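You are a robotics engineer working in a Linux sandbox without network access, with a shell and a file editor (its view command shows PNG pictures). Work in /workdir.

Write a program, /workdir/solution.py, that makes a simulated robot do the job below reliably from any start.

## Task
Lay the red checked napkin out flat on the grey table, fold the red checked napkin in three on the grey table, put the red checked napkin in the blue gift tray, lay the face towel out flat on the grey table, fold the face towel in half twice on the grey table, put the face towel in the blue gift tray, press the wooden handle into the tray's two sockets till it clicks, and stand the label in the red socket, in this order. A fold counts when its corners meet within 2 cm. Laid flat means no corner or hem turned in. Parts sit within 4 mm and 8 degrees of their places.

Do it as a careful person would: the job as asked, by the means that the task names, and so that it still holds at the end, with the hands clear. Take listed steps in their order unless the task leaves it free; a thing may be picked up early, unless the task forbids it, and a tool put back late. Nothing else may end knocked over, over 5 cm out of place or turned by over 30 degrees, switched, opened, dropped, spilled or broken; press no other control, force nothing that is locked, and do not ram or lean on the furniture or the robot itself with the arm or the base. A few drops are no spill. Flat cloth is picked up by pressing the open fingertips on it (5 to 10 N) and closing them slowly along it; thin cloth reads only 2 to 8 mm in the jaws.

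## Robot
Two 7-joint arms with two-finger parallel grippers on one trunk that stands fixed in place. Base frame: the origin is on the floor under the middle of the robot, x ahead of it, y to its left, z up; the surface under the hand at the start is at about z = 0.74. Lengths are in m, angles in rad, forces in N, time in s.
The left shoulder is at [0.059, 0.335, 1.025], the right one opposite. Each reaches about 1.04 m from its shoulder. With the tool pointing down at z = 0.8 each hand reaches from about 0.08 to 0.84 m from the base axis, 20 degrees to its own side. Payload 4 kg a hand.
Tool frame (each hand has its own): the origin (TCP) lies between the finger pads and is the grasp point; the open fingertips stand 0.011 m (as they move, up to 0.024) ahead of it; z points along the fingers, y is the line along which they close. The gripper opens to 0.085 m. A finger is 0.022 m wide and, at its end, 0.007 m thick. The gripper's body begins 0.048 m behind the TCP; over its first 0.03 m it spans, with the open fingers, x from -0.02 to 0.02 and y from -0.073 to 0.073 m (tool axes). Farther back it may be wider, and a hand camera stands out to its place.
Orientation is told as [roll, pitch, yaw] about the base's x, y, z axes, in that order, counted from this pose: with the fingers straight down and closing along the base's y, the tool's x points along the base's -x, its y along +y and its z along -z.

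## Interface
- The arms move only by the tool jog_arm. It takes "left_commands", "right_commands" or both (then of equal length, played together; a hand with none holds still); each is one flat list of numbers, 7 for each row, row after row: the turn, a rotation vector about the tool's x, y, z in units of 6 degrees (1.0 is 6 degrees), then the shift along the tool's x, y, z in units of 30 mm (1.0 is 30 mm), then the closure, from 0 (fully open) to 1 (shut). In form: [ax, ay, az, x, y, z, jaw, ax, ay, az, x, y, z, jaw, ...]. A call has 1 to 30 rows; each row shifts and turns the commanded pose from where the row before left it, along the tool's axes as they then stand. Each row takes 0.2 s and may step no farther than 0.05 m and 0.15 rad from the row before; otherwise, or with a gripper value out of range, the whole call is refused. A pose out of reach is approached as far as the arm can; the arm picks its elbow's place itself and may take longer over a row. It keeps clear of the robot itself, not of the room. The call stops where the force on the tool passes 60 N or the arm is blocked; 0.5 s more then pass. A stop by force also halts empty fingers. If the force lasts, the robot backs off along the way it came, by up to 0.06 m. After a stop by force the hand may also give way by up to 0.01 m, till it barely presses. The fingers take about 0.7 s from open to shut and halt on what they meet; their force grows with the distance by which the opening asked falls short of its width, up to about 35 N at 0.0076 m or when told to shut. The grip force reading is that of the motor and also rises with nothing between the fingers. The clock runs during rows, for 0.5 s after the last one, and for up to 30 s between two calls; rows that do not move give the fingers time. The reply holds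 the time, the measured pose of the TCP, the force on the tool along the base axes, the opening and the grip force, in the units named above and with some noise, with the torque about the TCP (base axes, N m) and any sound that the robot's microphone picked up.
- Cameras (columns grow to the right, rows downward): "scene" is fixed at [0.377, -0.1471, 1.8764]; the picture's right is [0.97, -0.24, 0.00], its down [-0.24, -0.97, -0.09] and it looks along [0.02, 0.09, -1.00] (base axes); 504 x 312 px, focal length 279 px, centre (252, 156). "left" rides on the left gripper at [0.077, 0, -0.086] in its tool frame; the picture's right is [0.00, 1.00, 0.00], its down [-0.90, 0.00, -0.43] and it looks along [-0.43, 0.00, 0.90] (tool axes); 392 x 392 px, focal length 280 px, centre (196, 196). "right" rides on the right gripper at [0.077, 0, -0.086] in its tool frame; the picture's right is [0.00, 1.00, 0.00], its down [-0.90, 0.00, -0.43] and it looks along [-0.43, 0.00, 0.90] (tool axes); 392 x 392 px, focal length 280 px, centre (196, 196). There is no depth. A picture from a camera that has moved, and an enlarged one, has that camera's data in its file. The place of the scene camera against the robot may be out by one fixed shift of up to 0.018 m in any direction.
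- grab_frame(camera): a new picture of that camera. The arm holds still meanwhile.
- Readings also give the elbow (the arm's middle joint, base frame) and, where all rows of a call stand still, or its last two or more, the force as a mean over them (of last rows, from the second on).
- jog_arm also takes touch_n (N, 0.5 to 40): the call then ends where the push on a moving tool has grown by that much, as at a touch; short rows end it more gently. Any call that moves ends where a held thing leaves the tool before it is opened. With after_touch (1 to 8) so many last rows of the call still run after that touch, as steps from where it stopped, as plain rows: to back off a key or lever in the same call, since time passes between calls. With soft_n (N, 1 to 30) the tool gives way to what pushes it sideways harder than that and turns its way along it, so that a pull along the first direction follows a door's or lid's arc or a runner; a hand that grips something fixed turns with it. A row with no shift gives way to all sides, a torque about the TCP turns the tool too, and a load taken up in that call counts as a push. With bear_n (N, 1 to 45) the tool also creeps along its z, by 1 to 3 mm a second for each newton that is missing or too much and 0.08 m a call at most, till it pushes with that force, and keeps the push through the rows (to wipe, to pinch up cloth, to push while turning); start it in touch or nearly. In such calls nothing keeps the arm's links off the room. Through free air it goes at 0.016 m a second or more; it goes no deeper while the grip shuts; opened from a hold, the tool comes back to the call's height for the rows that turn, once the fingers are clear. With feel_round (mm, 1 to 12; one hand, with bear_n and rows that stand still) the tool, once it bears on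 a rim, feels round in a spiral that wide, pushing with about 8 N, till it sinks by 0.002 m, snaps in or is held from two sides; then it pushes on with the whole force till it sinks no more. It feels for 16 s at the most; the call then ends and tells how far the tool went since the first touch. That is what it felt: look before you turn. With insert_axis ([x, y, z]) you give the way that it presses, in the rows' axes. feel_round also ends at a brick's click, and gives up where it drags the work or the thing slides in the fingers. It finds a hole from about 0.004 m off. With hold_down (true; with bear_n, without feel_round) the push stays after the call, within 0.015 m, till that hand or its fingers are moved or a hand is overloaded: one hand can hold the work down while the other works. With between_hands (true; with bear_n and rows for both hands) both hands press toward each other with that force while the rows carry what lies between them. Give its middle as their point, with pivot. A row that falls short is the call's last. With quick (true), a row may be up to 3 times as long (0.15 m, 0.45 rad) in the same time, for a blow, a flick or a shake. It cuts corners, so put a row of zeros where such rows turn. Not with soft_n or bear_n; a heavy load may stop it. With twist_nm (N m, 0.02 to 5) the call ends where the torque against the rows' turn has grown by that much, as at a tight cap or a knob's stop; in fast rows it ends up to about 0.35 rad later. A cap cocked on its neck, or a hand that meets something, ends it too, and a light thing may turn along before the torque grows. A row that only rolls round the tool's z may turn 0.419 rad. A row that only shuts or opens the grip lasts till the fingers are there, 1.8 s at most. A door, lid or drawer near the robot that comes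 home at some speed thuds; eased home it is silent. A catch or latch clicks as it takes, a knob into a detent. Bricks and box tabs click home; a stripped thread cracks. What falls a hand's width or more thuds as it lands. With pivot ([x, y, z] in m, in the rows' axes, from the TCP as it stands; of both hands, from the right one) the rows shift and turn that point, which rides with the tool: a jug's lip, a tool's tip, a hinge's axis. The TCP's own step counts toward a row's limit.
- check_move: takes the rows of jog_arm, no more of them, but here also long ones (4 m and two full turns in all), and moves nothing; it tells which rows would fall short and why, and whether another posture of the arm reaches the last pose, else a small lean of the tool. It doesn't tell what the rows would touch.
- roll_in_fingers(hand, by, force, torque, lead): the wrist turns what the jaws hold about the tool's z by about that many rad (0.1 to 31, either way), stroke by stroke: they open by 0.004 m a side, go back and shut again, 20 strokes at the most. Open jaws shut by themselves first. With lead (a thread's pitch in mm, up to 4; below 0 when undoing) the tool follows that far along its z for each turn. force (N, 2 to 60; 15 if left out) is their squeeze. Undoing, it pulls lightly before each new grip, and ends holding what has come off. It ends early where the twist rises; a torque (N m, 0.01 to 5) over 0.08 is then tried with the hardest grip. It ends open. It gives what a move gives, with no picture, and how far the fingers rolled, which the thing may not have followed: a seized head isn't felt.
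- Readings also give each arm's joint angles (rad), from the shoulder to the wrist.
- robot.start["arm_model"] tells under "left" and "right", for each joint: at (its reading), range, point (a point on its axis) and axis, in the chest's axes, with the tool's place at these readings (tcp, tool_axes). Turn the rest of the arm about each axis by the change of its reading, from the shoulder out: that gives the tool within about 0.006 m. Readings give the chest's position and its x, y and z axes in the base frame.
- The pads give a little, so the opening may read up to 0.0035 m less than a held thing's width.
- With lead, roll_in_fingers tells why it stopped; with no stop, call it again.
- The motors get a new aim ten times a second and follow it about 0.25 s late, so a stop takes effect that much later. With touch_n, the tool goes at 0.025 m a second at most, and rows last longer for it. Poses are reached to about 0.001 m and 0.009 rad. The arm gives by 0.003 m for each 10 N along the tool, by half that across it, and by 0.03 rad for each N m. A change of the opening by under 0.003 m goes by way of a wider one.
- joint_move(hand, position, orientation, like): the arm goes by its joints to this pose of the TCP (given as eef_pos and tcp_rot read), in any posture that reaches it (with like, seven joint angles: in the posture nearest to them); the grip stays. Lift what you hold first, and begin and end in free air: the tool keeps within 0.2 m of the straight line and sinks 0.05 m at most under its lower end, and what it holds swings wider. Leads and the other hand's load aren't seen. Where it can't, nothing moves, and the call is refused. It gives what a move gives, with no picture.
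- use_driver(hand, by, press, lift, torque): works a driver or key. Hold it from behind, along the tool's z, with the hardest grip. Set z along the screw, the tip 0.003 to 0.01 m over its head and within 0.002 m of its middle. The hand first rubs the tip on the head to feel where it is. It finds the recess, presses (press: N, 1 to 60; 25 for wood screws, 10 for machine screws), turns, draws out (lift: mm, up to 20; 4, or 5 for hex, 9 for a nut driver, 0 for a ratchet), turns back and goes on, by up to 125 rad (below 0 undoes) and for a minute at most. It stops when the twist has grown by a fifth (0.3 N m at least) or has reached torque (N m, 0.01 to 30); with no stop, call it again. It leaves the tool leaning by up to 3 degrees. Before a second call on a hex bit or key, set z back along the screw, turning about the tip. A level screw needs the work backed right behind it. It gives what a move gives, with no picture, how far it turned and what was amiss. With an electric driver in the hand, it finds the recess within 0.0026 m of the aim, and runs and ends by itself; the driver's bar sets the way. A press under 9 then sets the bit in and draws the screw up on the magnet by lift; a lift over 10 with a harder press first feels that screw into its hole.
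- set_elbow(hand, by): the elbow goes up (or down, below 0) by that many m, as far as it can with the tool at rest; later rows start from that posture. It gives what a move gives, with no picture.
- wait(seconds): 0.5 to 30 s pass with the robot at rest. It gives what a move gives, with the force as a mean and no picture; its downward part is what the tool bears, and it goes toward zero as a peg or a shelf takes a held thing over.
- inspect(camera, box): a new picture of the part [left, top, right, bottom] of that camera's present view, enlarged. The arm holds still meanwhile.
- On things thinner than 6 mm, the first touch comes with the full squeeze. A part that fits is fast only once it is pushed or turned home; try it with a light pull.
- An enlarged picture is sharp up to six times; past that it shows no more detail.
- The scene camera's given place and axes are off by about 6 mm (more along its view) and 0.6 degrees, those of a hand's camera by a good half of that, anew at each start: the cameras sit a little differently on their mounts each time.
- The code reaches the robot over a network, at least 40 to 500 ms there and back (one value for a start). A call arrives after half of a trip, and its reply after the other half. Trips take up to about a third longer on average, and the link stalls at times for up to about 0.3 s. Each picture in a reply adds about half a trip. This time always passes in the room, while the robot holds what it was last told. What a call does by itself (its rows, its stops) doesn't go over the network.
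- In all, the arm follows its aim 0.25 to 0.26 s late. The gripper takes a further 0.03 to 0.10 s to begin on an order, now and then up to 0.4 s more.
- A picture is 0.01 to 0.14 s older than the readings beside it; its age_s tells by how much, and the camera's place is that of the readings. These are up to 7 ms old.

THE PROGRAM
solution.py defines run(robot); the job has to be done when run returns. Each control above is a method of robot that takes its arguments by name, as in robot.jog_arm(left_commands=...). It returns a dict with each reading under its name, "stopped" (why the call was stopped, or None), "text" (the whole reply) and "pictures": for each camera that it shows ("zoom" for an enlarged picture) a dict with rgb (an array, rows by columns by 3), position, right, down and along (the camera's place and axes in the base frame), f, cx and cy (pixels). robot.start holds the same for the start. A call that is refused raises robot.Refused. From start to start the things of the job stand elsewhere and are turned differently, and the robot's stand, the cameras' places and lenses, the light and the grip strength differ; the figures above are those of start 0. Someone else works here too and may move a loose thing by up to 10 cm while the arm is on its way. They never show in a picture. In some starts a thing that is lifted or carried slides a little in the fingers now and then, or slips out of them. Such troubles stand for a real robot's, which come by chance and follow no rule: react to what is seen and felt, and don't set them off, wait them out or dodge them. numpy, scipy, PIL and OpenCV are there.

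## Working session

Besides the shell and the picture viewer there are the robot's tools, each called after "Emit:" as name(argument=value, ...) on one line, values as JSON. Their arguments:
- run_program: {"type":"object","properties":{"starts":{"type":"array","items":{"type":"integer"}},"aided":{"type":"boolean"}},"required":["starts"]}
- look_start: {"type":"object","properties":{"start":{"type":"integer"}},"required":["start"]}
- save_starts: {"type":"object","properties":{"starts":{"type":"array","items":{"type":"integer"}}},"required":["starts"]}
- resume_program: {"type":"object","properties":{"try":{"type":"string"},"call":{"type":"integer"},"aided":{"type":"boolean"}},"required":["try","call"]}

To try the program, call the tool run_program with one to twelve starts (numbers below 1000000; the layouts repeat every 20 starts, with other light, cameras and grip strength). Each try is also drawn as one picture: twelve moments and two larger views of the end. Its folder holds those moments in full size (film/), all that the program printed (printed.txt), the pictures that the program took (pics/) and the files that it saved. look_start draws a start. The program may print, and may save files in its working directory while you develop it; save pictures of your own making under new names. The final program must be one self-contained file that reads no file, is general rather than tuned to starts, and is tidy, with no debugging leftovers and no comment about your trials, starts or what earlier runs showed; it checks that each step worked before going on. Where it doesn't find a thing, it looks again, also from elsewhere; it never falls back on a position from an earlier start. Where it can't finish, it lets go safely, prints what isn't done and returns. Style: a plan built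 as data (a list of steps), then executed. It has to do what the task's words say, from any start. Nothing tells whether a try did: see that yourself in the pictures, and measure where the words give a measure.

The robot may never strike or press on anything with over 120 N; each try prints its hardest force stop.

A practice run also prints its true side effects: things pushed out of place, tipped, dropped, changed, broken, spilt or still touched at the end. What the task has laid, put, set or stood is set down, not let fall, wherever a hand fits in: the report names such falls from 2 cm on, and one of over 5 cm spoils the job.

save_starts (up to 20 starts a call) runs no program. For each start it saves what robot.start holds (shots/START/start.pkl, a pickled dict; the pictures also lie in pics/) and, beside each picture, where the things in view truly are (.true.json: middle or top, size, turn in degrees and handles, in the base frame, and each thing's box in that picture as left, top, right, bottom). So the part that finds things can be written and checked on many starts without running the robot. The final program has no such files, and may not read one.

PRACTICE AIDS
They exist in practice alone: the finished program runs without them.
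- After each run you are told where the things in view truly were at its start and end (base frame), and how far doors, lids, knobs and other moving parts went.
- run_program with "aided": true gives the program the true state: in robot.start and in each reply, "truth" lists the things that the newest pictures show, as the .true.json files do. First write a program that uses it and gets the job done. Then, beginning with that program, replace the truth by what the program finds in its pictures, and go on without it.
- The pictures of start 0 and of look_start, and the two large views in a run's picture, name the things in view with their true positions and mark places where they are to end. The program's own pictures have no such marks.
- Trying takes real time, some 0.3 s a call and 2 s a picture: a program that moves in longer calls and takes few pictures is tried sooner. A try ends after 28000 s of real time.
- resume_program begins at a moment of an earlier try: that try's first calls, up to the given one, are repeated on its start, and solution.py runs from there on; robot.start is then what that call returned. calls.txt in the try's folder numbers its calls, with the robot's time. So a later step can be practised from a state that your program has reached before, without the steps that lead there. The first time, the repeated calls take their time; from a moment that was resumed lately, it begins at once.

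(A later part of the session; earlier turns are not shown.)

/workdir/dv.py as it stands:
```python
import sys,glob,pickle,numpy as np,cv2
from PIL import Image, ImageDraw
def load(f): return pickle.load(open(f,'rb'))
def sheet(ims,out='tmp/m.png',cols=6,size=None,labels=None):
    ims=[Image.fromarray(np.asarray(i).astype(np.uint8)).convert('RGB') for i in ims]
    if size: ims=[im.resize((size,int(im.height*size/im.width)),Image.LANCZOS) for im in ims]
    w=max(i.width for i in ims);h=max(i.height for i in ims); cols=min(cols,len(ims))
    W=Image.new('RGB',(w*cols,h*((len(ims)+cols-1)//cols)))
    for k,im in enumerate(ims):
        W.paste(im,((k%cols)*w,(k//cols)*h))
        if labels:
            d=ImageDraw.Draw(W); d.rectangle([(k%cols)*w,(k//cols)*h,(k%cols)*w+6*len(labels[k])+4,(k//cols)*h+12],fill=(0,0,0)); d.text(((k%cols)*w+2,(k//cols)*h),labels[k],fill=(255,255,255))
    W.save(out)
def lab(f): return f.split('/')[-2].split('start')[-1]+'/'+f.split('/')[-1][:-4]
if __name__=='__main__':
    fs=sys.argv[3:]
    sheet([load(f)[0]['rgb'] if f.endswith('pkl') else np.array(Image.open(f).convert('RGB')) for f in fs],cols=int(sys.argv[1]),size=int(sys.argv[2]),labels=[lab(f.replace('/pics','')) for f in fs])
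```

```bash
cd /workdir && python3 summ.py 024; cat summ.py seq.py
```

```text
0 A129 | l16 A228 | r16 A344 | l20 r20 A583 | #slide slide A670 | l21 r20 A659 | #slide slide A684 | FOLD l20 r20 # hems [-0.0006, 0.0056] A232 | #end 19 FOLD r19 r20 r20 #nocarry A224 | l17 r26 A255 | l24 r25 A444 | l20 r17 A592 | #slide slide A645 | #rub20 True A642 | l19 r22 #flip A615 | #rub12 True A617 | l20 r22 A664 | #slide slide A698 | FOLD l24 r23 # hems [0.005, 0.0107] A232 | #end 46 FOLD r20 r1 r18 #nocarry A235 | l20 r20 A348 | #the red checked napkin does not come to lie flat
1 A135 | l17 A293 | l19 r21 A520 | l20 r22 A598 | #slide slide A676 | #rub20 True A676 | l16 r15 #flip A555 | #rub19 True A555 | l16 r18 A635 | #slide slide A681 | #rub16 True A682 | l19 r22 #flip A580 | #rub18 True #rub9 True A586 | l17 r13 A662 | #slide slide A683 | #rub12 True A684 | l21 r20 #flip A555 | #rub11 True #rub13 True A552 | l18 r19 A671 | #slide slide A688 | #rub16 True A687 | l19 r20 #flip A577 | #rub9 True A575 | l18 r16 A675 | #slide slide A698 | FOLD l20 r21 # hems [0.0059, 0.0065] A221 | #end 57 FOLD r14 r20 r24 #nocarry A221 | #the red checked napkin does not come to lie flat
2 A140 | l33 A181 | l36 r32 A213 | l16 A278 | l17 r17 A467 | l23 r20 A644 | #slide slide A672 | #rub9 True A669 | l22 r17 A668 | #slide slide A677 | #rub9 True A673 | FOLD l22 r25 # hems [0.0073, 0.01] A219 | #end 27 FOLD r32 r21 r21 #nocarry A220 | l17 r35 A307 | l20 r45 A299 | l20 r31 A319 | l20 r16 A412 | l16 r22 A653 | #slide slide A680 | #rub12 True A679 | #the red checked napkin does not come to lie flat
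3 A137 | l42 A165 | l0 l9 SLIP hl1 A215 | l11 r22 SLIP hl0 A240 | l3 l21 A306 | l19 r25 A364 | l21 r18 A616 | #slide slide A675 | #rub12 True A675 | l15 r15 #flip A566 | #rub9 True #rub9 True #rub12 True A563 | l20 r21 A672 | #slide slide A682 | #rub10 True A680 | l21 r20 #flip A611 | #rub9 True A609 | l21 r19 A647 | #slide slide A693 | FOLD l20 r18 # hems [0.0091, 0.0155] A242 | #end 42 FOLD r36 A282 | #tray 45 A381 | l0 l48 A396 | l31 r41 A695 | #the face towel does not come to lie flat
4 A129 | l17 A225 | r18 A241 | l20 r19 A598 | #slide slide A650 | #rub33 True #rub15 True A660 | l19 r20 #flip A574 | #rub24 True A572 | l19 r15 A633 | #slide slide A700 | #rub22 True A701 | l27 r21 #flip A615 | #rub23 True A618 | l20 r1 r23 A679 | #slide slide A695 | #rub16 True A696 | l19 r20 #flip A612 | #rub21 True A613 | l24 r7 hr4 A330 | l17 r15 A358 | l19 r22 A613 | #the red checked napkin does not come to lie flat
5 A140 | l21 A242 | l12 A270 | r0 r2 r19 A291 | r26 A303 | l20 r23 A462 | l24 r14 A606 | #slide slide A674 | #rub23 True #rub14 True A676 | l21 r21 #flip A620 | #rub18 True A621 | l0 r21 l21 A665 | #slide slide A686 | #rub19 True A688 | l22 r17 #flip A596 | #rub17 True A596 | l12 r17 A637 | #slide slide A705 | FOLD l21 r13 # hems [0.0103, 0.0144] A191 | #end 41 FOLD r17 r32 r33 #nocarry A187 | #the red checked napkin does not come to lie flat
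6 A135 | l22 A292 | l0 r19 l0 l14 A323 | SLIP l19 r0 r20 A296 | l25 r26 A157 | r31 A130 | l24 A286 | l20 r44 SLIP hr0 A370 | l19 r24 A432 | l19 r38 A583 | #slide slide A642 | #rub26 True A644 | l24 r20 #flip A595 | #rub21 True A594 | l20 r10 hr3 A309 | l21 r18 A268 | l20 A282 | l20 r23 SLIP A376 | #the red checked napkin does not come to lie flat
7 A134 | l16 A172 | l16 A204 | l61 r19 SLIP hr5 A170 | l34 A189 | l20 r22 A295 | l20 r20 A489 | l16 r21 A468 | l17 r2 r21 A507 | l14 r22 A582 | #slide slide A651 | #rub16 True A650 | l21 r21 #flip A563 | #rub14 True A558 | l20 r23 A673 | #slide slide A687 | FOLD l22 r19 # hems [0.0074, 0.006] A220 | #end 38 FOLD r16 r16 r15 #nocarry A219 | #the red checked napkin does not come to lie flat
8 A132 | l24 A250 | l15 r20 A281 | l16 r21 A477 | l20 r21 A607 | #slide slide A681 | #rub10 True A680 | FOLD l21 r24 # hems [0.0039, 0.0093] A238 | #end 19 FOLD r21 r1 r25 #nocarry A239 | l38 r24 A257 | l40 r17 A256 | l27 r20 A254 | l19 r23 A401 | l26 r20 A652 | #slide slide A687 | FOLD l22 r22 # hems [0.0076, 0.0048] A231 | #end 42 FOLD r17 r18 r15 #nocarry A236 | l17 r18 A220 | l50 r38 A352 | #the red checked napkin does not come to lie flat
9 A131 | l21 A189 | l27 r19 A358 | l17 r17 A533 | l21 r16 A634 | #slide slide A686 | #rub16 True A690 | l16 r17 A634 | #slide slide A702 | #rub10 True A700 | l20 r18 #flip A590 | #rub12 True A586 | l21 r16 A636 | #slide slide A690 | #rub12 True A690 | l24 r16 #flip A560 | l20 r19 A629 | #slide slide A688 | FOLD l21 r21 # hems [0.0022, 0.0077] A218 | #end 41 FOLD r17 r18 r17 #nocarry A218 | l26 r15 A245 | #the red checked napkin does not come to lie flat
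10 A161 | l18 A236 | l17 r14 A416 | l18 r17 A392 | l29 r24 A373 | l21 r35 A555 | #slide slide A601 | l15 r17 A480 | l27 r17 A631 | #slide slide A655 | #rub38 True #rub13 True A649 | l17 r23 #flip A546 | #rub17 True #rub15 True #rub18 True A551 | l15 r19 A679 | #slide slide A690 | #rub23 True A688 | l19 r21 #flip A580 | #rub21 True A580 | l23 r4 r22 A641 | #slide slide A685 | #rub18 True A687 | FOLD l19 r19 # hems [0.0115, 0.0055] A220 | #end 50 FOLD r23 r33 r78 A250 | #tray 53
11 A148 | l30 A212 | l35 r21 A241 | l25 r20 A479 | l18 r17 A623 | #slide slide A680 | FOLD l19 r19 # hems [0.0004, 0.0096] A231 | #end 18 FOLD r22 r20 r18 #nocarry A221 | l20 r23 A392 | l14 r18 hl0 A261 | l4 r18 l21 A379 | l18 r15 A500 | l19 r19 A370 | l21 r17 A497 | l23 r25 A494 | l19 r44 A465 | l20 r20 A595 | #the red checked napkin does not come to lie flat
import sys,re,glob
for d in sorted(glob.glob(f'runs/{sys.argv[1]}_start*'),key=lambda d:int(d.split('start')[1])):
    if sys.argv[2:] and d.split('start')[1] not in sys.argv[2:]: continue
    out=[]
    for l in open(d+'/log.txt'):
        m=re.match(r'\s*\d+ (lifted|hang|down|probed) (l|r).*open ([0-9.]*)',l)
        if m:
            if m[1] in('lifted','probed') or float(m[3])<0.0007: out.append(m[1][0].replace('l','')+m[2]+'%.0f'%(float(m[3])*1e4))
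        elif 'STOP' in l: out.append('SLIP' if 'held thing' in l else 'REACH' if 'out of reach' in l else 'STOP')
        elif ' area ' in l: out.append('A%.0f |'%(float(l.split()[2])*1e4))
        elif ' slid l' in l: out.append('slide')
        elif l[6:].startswith('fold'): out.append('FOLD')
        elif l[6:].startswith('probe '): out.append(l[12:].strip().replace(' ',''))
        elif l[6:].startswith('#'): out.append(l[6:].strip())
    print(d.split('start')[1],' '.join(out))
import glob,sys,numpy as np
from PIL import Image
from dv import sheet
ims=[];labs=[]; cols=int(sys.argv[2]); size=int(sys.argv[3])
for a in sys.argv[4:]:
    k,lo,hi=(a.split(':')+['0','999'])[:3] if ':' not in a else a.split(':')
    fs=[f for f in sorted(glob.glob(f'runs/{sys.argv[1]}_start{k}/o_*.png')) if int(lo)<=int(f[-7:-4])<=int(hi)]
    for f in fs+[None]*(-len(fs)%cols):
        W=Image.new('RGB',(390,390))
        if f: W.paste(Image.open(f),(0,0))
        ims.append(np.array(W)); labs.append(f'{k} '+f[-7:-4] if f else '')
sheet(ims,'tmp/m.png',cols,size,labs)
```

```bash
cd /workdir && python3 seq.py 024 7 280 1:6:60 && grep -E "touch|rubbed|#rub" runs/024_start1/log.txt | grep -B2 rubbed | cut -c1-230 | head -12
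```

```text
  412 #rub20 True
  425 touch left t 137.3 p [0.559, -0.013, 0.766, 2.114, 0.0, -0.026] err [-0.3, 0.1, 1.2, 0.0, 0.0, 0.0] F [-2.1, 0.5, 3.9] open 0.0122 q [0.7, 1.0, 0.2, 1.2, -0.2, 0.9, 0.5]  
  431 rubbed left t 139.4 p [0.574, -0.004, 0.763, 2.11, 0.0, -0.025] err [-0.1, -0.0, 1.0, 0.0, 0.0, 0.0] F [-0.4, -0.2, 3.5] open 0.0493 q [0.7, 1.0, 0.2, 1.2, -0.2, 1.0, 0.6]  
--
  548 #rub19 True
  567 touch left t 180.7 p [0.479, -0.03, 0.766, 0.963, -0.002, 0.033] err [-0.0, 0.2, 1.9, 0.0, 0.0, 0.0] F [-0.1, 1.4, 6.2] open 0.0124 q [0.6, 0.9, -0.3, 1.4, 0.3, 0.9, 1.3]  
  577 rubbed left t 182.8 p [0.464, -0.019, 0.763, 0.963, -0.004, 0.032] err [-0.0, -0.2, 0.3, 0.0, 0.0, 0.0] F [-0.1, -1.4, 1.0] open 0.0492 q [0.6, 0.9, -0.3, 1.5, 0.3, 0.8, 1.3]  
--
  780 #rub16 True
  792 touch left t 245.1 p [0.459, -0.015, 0.766, 0.946, 0.001, 0.029] err [-0.1, 0.1, 1.6, 0.0, 0.0, 0.0] F [-0.7, 0.9, 5.3] open 0.0116 q [0.5, 0.9, -0.3, 1.5, 0.3, 0.8, 1.2]  
  798 rubbed left t 247.3 p [0.447, -0.006, 0.764, 0.944, 0.002, 0.026] err [0.1, -0.1, 0.8, 0.0, 0.0, 0.0] F [0.9, -0.6, 2.7] open 0.0424 q [0.5, 0.9, -0.3, 1.6, 0.3, 0.8, 1.2]  
--
```

View /workdir/tmp/m.png

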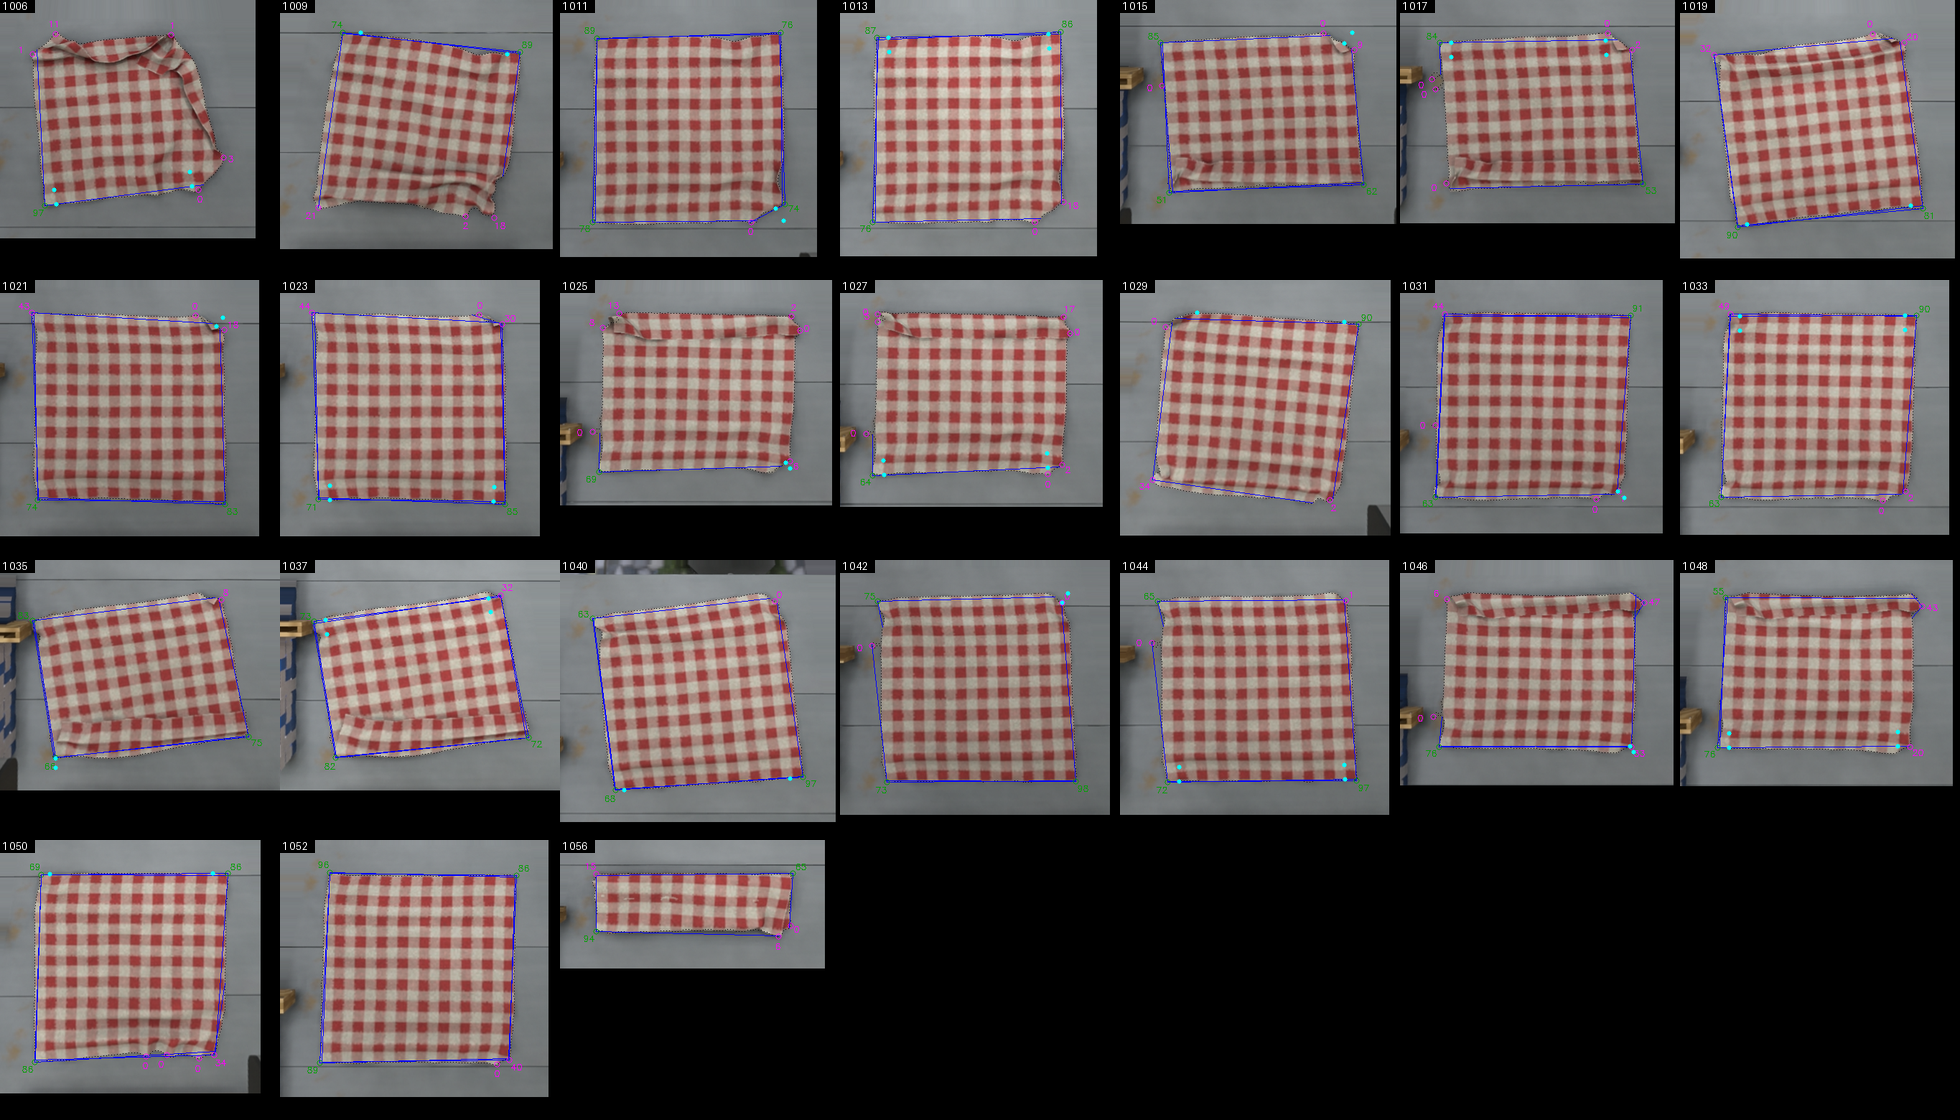

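```bash
cd /workdir && cat t20.py && python3 t20.py 024 1:11:1:1 1:13:1:1 1:15:-1:1 1:17:-1:1 1:19:-1:1 1:21:-1:1 1:23:-1:1 1:25:1:1 1:27:1:1 1:31:1:1 1:33:1:1 1:35:-1:1 1:42:-1:1 1:44:-1:1 1:52:1:1 1:56:1:1
```

```text
import sys,numpy as np,cv2
from sol import *
from dv import sheet
ims=[];labs=[]
for a in sys.argv[2:]:
    k,n,x,y=a.split(':')
    v,r=load_view(f'runs/{sys.argv[1]}_start{k}/v{int(n):03d}.pkl')
    m=Map(v,0.742,(0.28,0.8),(-0.35,0.1)); o=Outline(m,napkin_mask(m))
    c=max((e.ends[0] for e in o.edges()),key=lambda p:p@[float(x),float(y)]); c=c+unit(o.middle-c)*0.03
    X,Y=np.meshgrid(np.linspace(-.045,.045,400)+c[0],np.linspace(-.045,.045,400)+c[1],indexing='ij')
    px=v.project(np.stack([X,Y,X*0+0.742],-1)).astype(np.float32)
    im=cv2.remap(v.rgb,px[...,0],px[...,1],cv2.INTER_CUBIC)
    ims.append(np.clip(im*1.25,0,255).astype(np.uint8)); labs.append(a)
sheet(ims,'tmp/m.png',5,390,labs)
```

View /workdir/tmp/m.png

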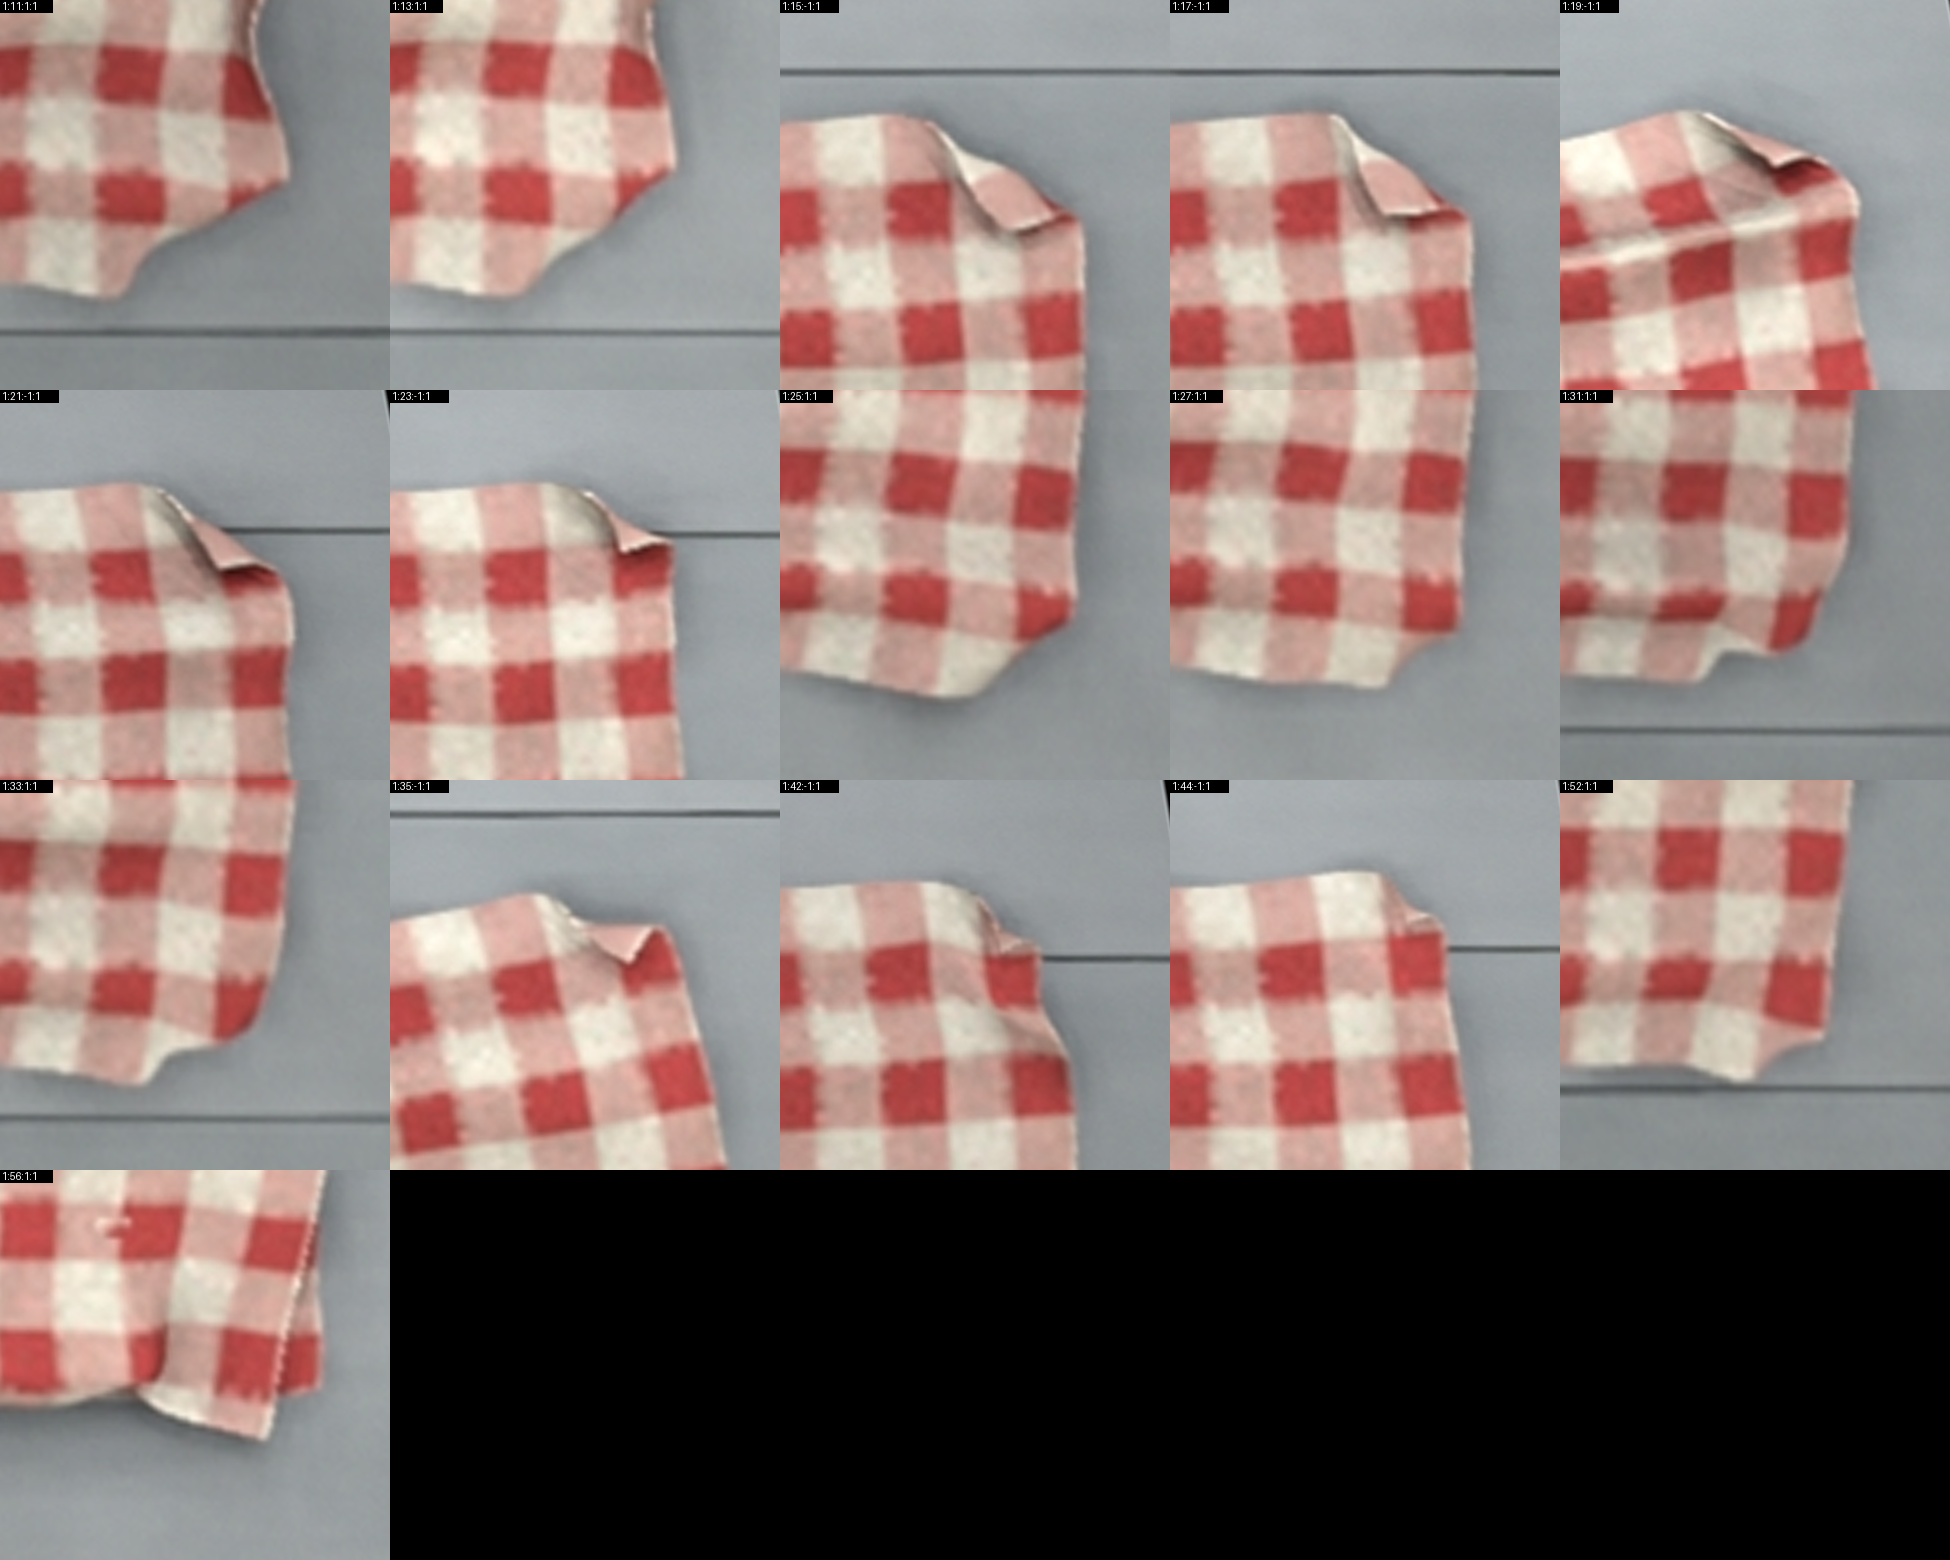

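```bash
cd /workdir && python3 seq.py 024 8 245 4:6:39 10:16:47 5:14:37
```

```text
(no output)
```

View /workdir/tmp/m.png

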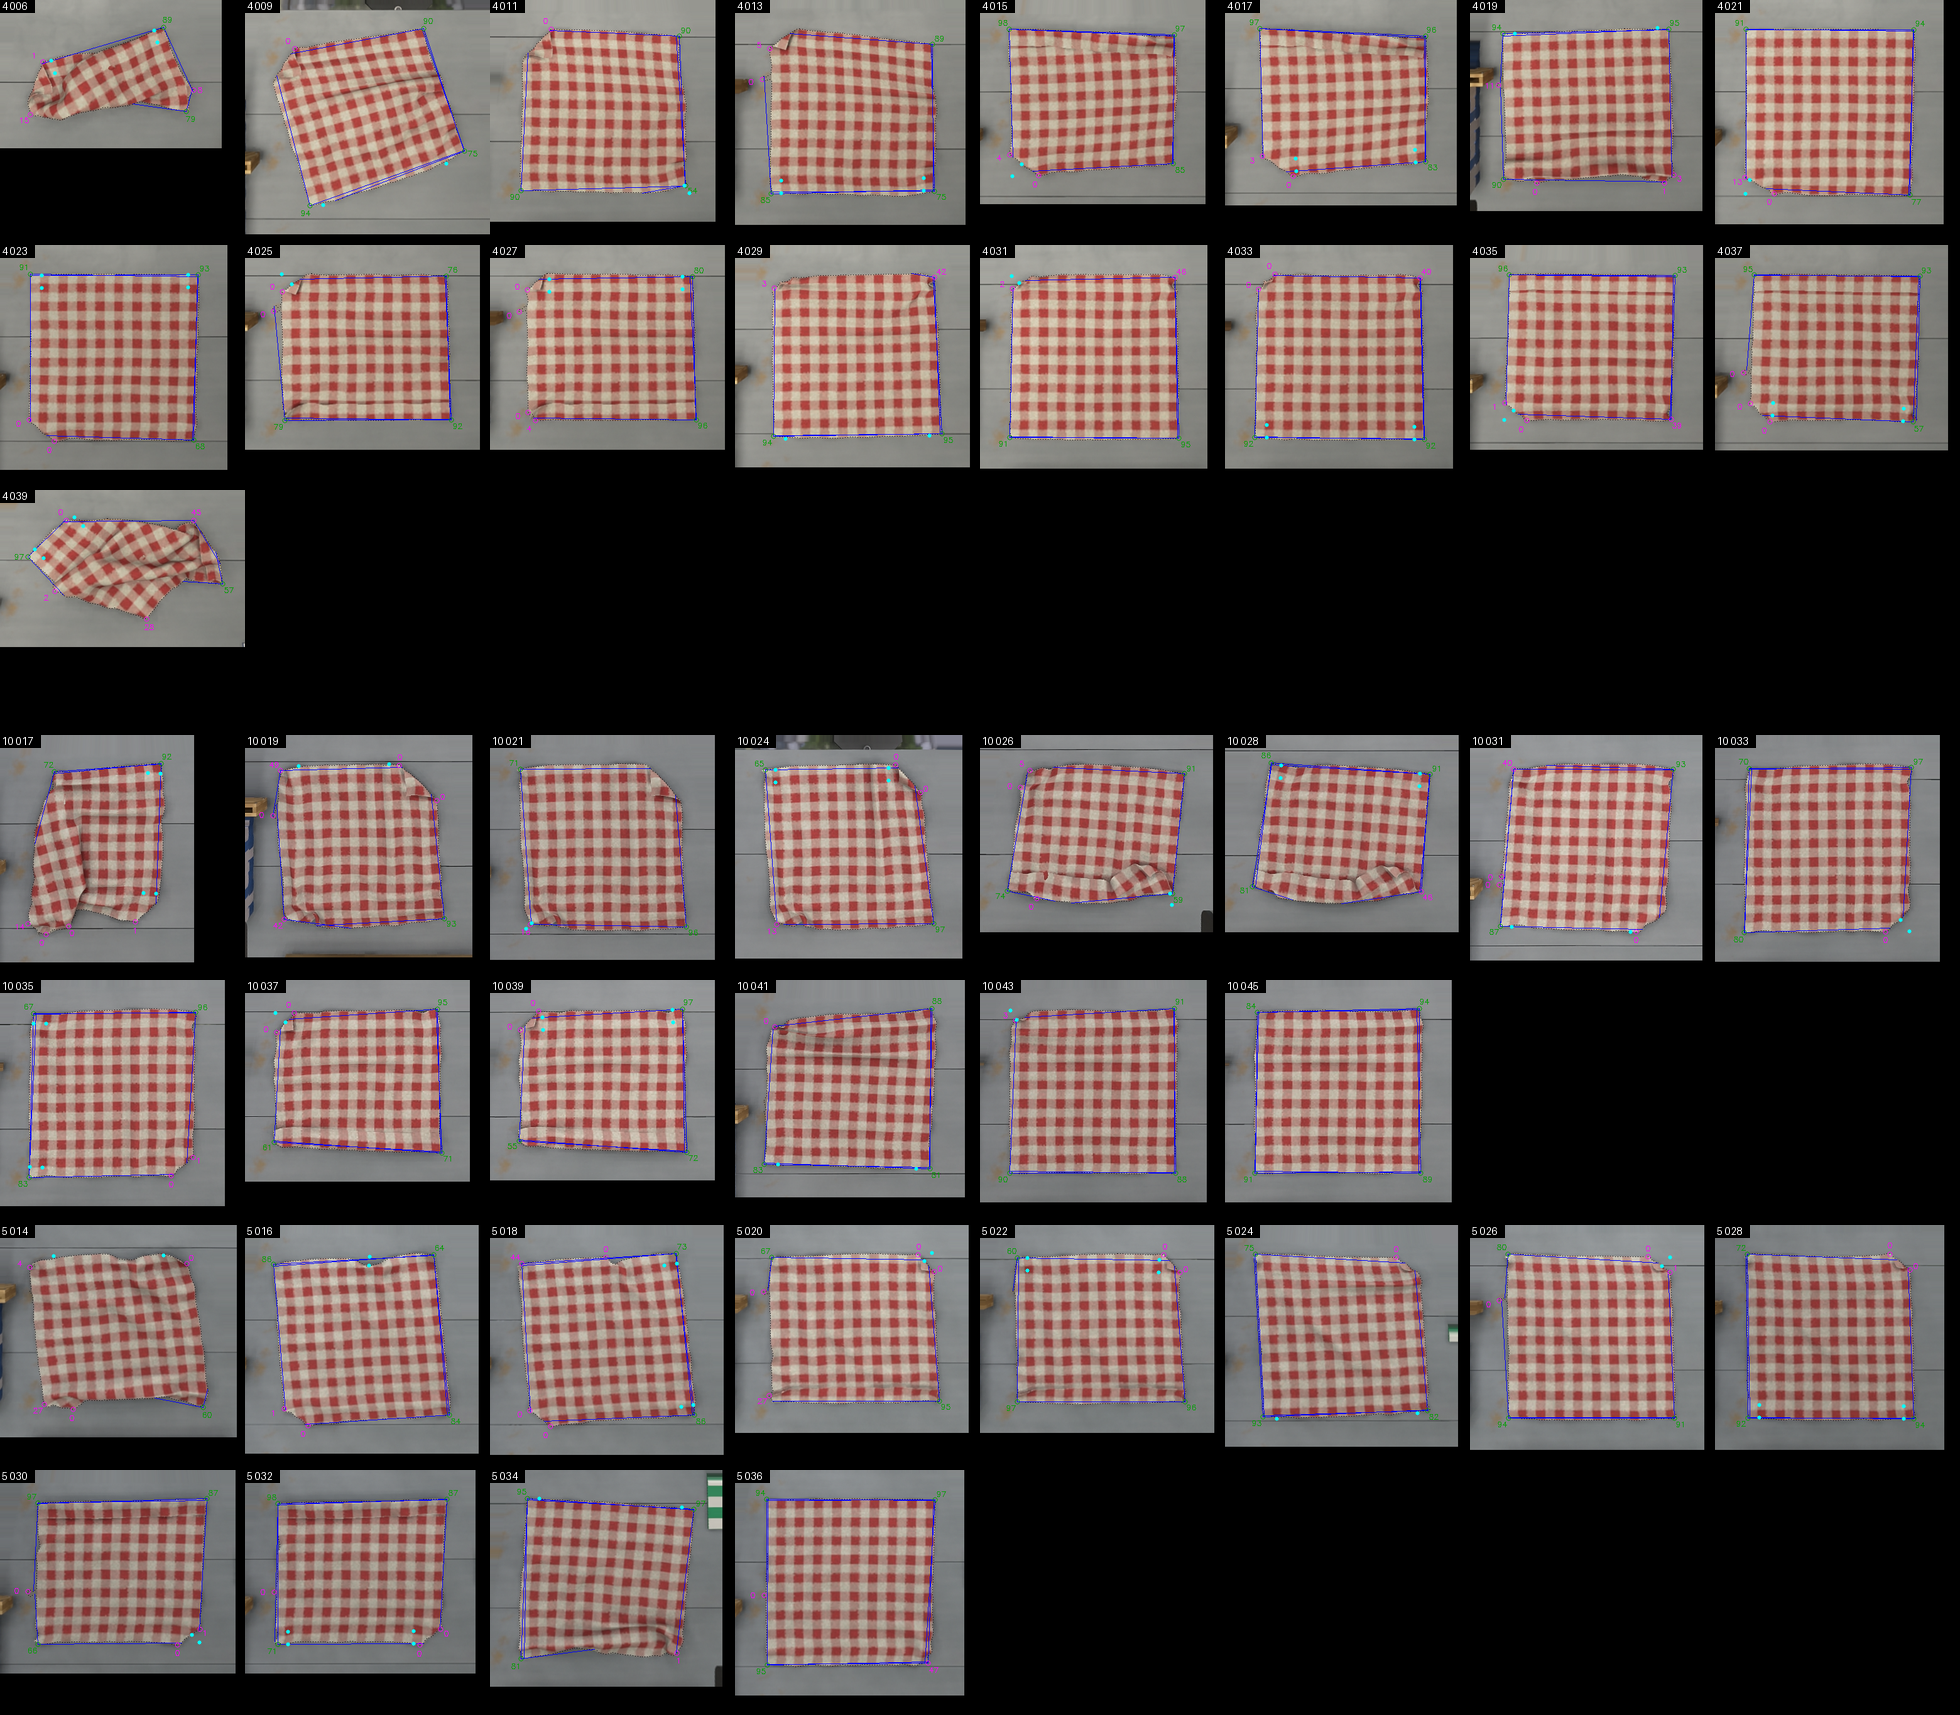

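```bash
cd /workdir && python3 t20.py 024 4:11:-1:-1 4:13:-1:-1 4:25:-1:-1 4:27:-1:-1 4:29:-1:-1 4:31:-1:-1 4:33:-1:-1 10:37:-1:-1 10:39:-1:-1 10:41:-1:-1 10:43:-1:-1 10:45:-1:-1 5:20:-1:1 5:22:-1:1 5:24:-1:1 5:26:-1:1 5:28:-1:1 5:32:1:1 5:34:1:1 5:36:1:1; grep -E "touch|rubbed|#rub" runs/024_start10/log.txt | grep -B2 rubbed | cut -c1-200 | tail -7;  grep -E "touch|rubbed|#rub" runs/024_start5/log.txt | grep -B2 rubbed | cut -c1-200 | tail -12
```

```text
 1433 #rub21 True
 1446 touch right t 498.1 p [0.469, -0.22, 0.766, -0.744, 0.003, -0.032] err [-0.0, -0.0, 1.4, 0.0, 0.0, 0.0] F [-0.1, -0.2, 4.7] open 0.0118 q [-0.0, 0.8, -0.4, 1.9, 0.5, 0.6, 1.6]  
 1453 rubbed right t 500.3 p [0.455, -0.234, 0.762, -0.744, 0.004, -0.028] err [-0.0, -0.0, 0.3, 0.0, 0.0, 0.0] F [-0.1, -0.2, 1.1] open 0.0533 q [-0.1, 0.7, -0.4, 2.0, 0.6, 0.6, 1.6]  
--
 1644 #rub18 True
 1656 touch right t 565.7 p [0.455, -0.235, 0.765, -1.019, -0.002, -0.028] err [-0.2, -0.0, 1.3, 0.0, 0.0, 0.0] F [-1.6, -0.3, 4.2] open 0.0121 q [0.0, 0.7, -0.3, 2.0, 0.4, 0.6, 1.5]  
 1664 rubbed right t 567.8 p [0.441, -0.244, 0.764, -1.017, 0.0, -0.024] err [0.1, -0.1, 0.8, 0.0, 0.0, 0.0] F [0.8, -0.6, 2.6] open 0.0454 q [0.0, 0.7, -0.3, 2.0, 0.4, 0.5, 1.5]  
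--
  943 #rub18 True
  957 touch left t 327.4 p [0.453, -0.03, 0.766, 0.804, -0.002, 0.028] err [-0.0, 0.1, 1.2, 0.0, 0.0, 0.0] F [-0.1, 0.4, 4.0] open 0.0125 q [0.5, 0.9, -0.4, 1.5, 0.5, 0.9, 1.2]  
  963 rubbed left t 329.7 p [0.441, -0.019, 0.764, 0.802, 0.002, 0.033] err [0.1, -0.1, 0.7, 0.0, 0.0, 0.0] F [0.7, -0.5, 2.4] open 0.046 q [0.5, 0.9, -0.4, 1.5, 0.5, 0.8, 1.2]  
--
 1142 #rub19 True
 1154 touch left t 405.1 p [0.453, -0.028, 0.766, 0.775, 0.002, 0.03] err [-0.1, 0.2, 1.0, 0.0, 0.0, 0.0] F [-0.6, 1.0, 3.4] open 0.0123 q [0.5, 0.9, -0.4, 1.5, 0.4, 0.9, 1.3]  
 1160 rubbed left t 407.5 p [0.44, -0.015, 0.763, 0.778, 0.0, 0.024] err [0.1, -0.1, 0.8, 0.0, 0.0, 0.0] F [0.4, -0.9, 2.8] open 0.0484 q [0.5, 0.9, -0.4, 1.6, 0.5, 0.8, 1.3]  
--
 1250 #rub17 True
 1262 touch left t 452.5 p [0.542, -0.026, 0.766, 2.348, -0.002, -0.024] err [-0.2, 0.2, 1.6, 0.0, 0.0, 0.0] F [-1.4, 1.1, 5.2] open 0.0121 q [0.8, 1.0, 0.4, 1.3, -0.4, 1.0, 0.4]  
 1269 rubbed left t 454.9 p [0.552, -0.014, 0.763, 2.344, -0.002, -0.021] err [-0.1, -0.2, 1.0, 0.0, 0.0, 0.0] F [-0.9, -1.1, 3.3] open 0.045 q [0.8, 1.0, 0.4, 1.2, -0.4, 1.0, 0.4]  
```

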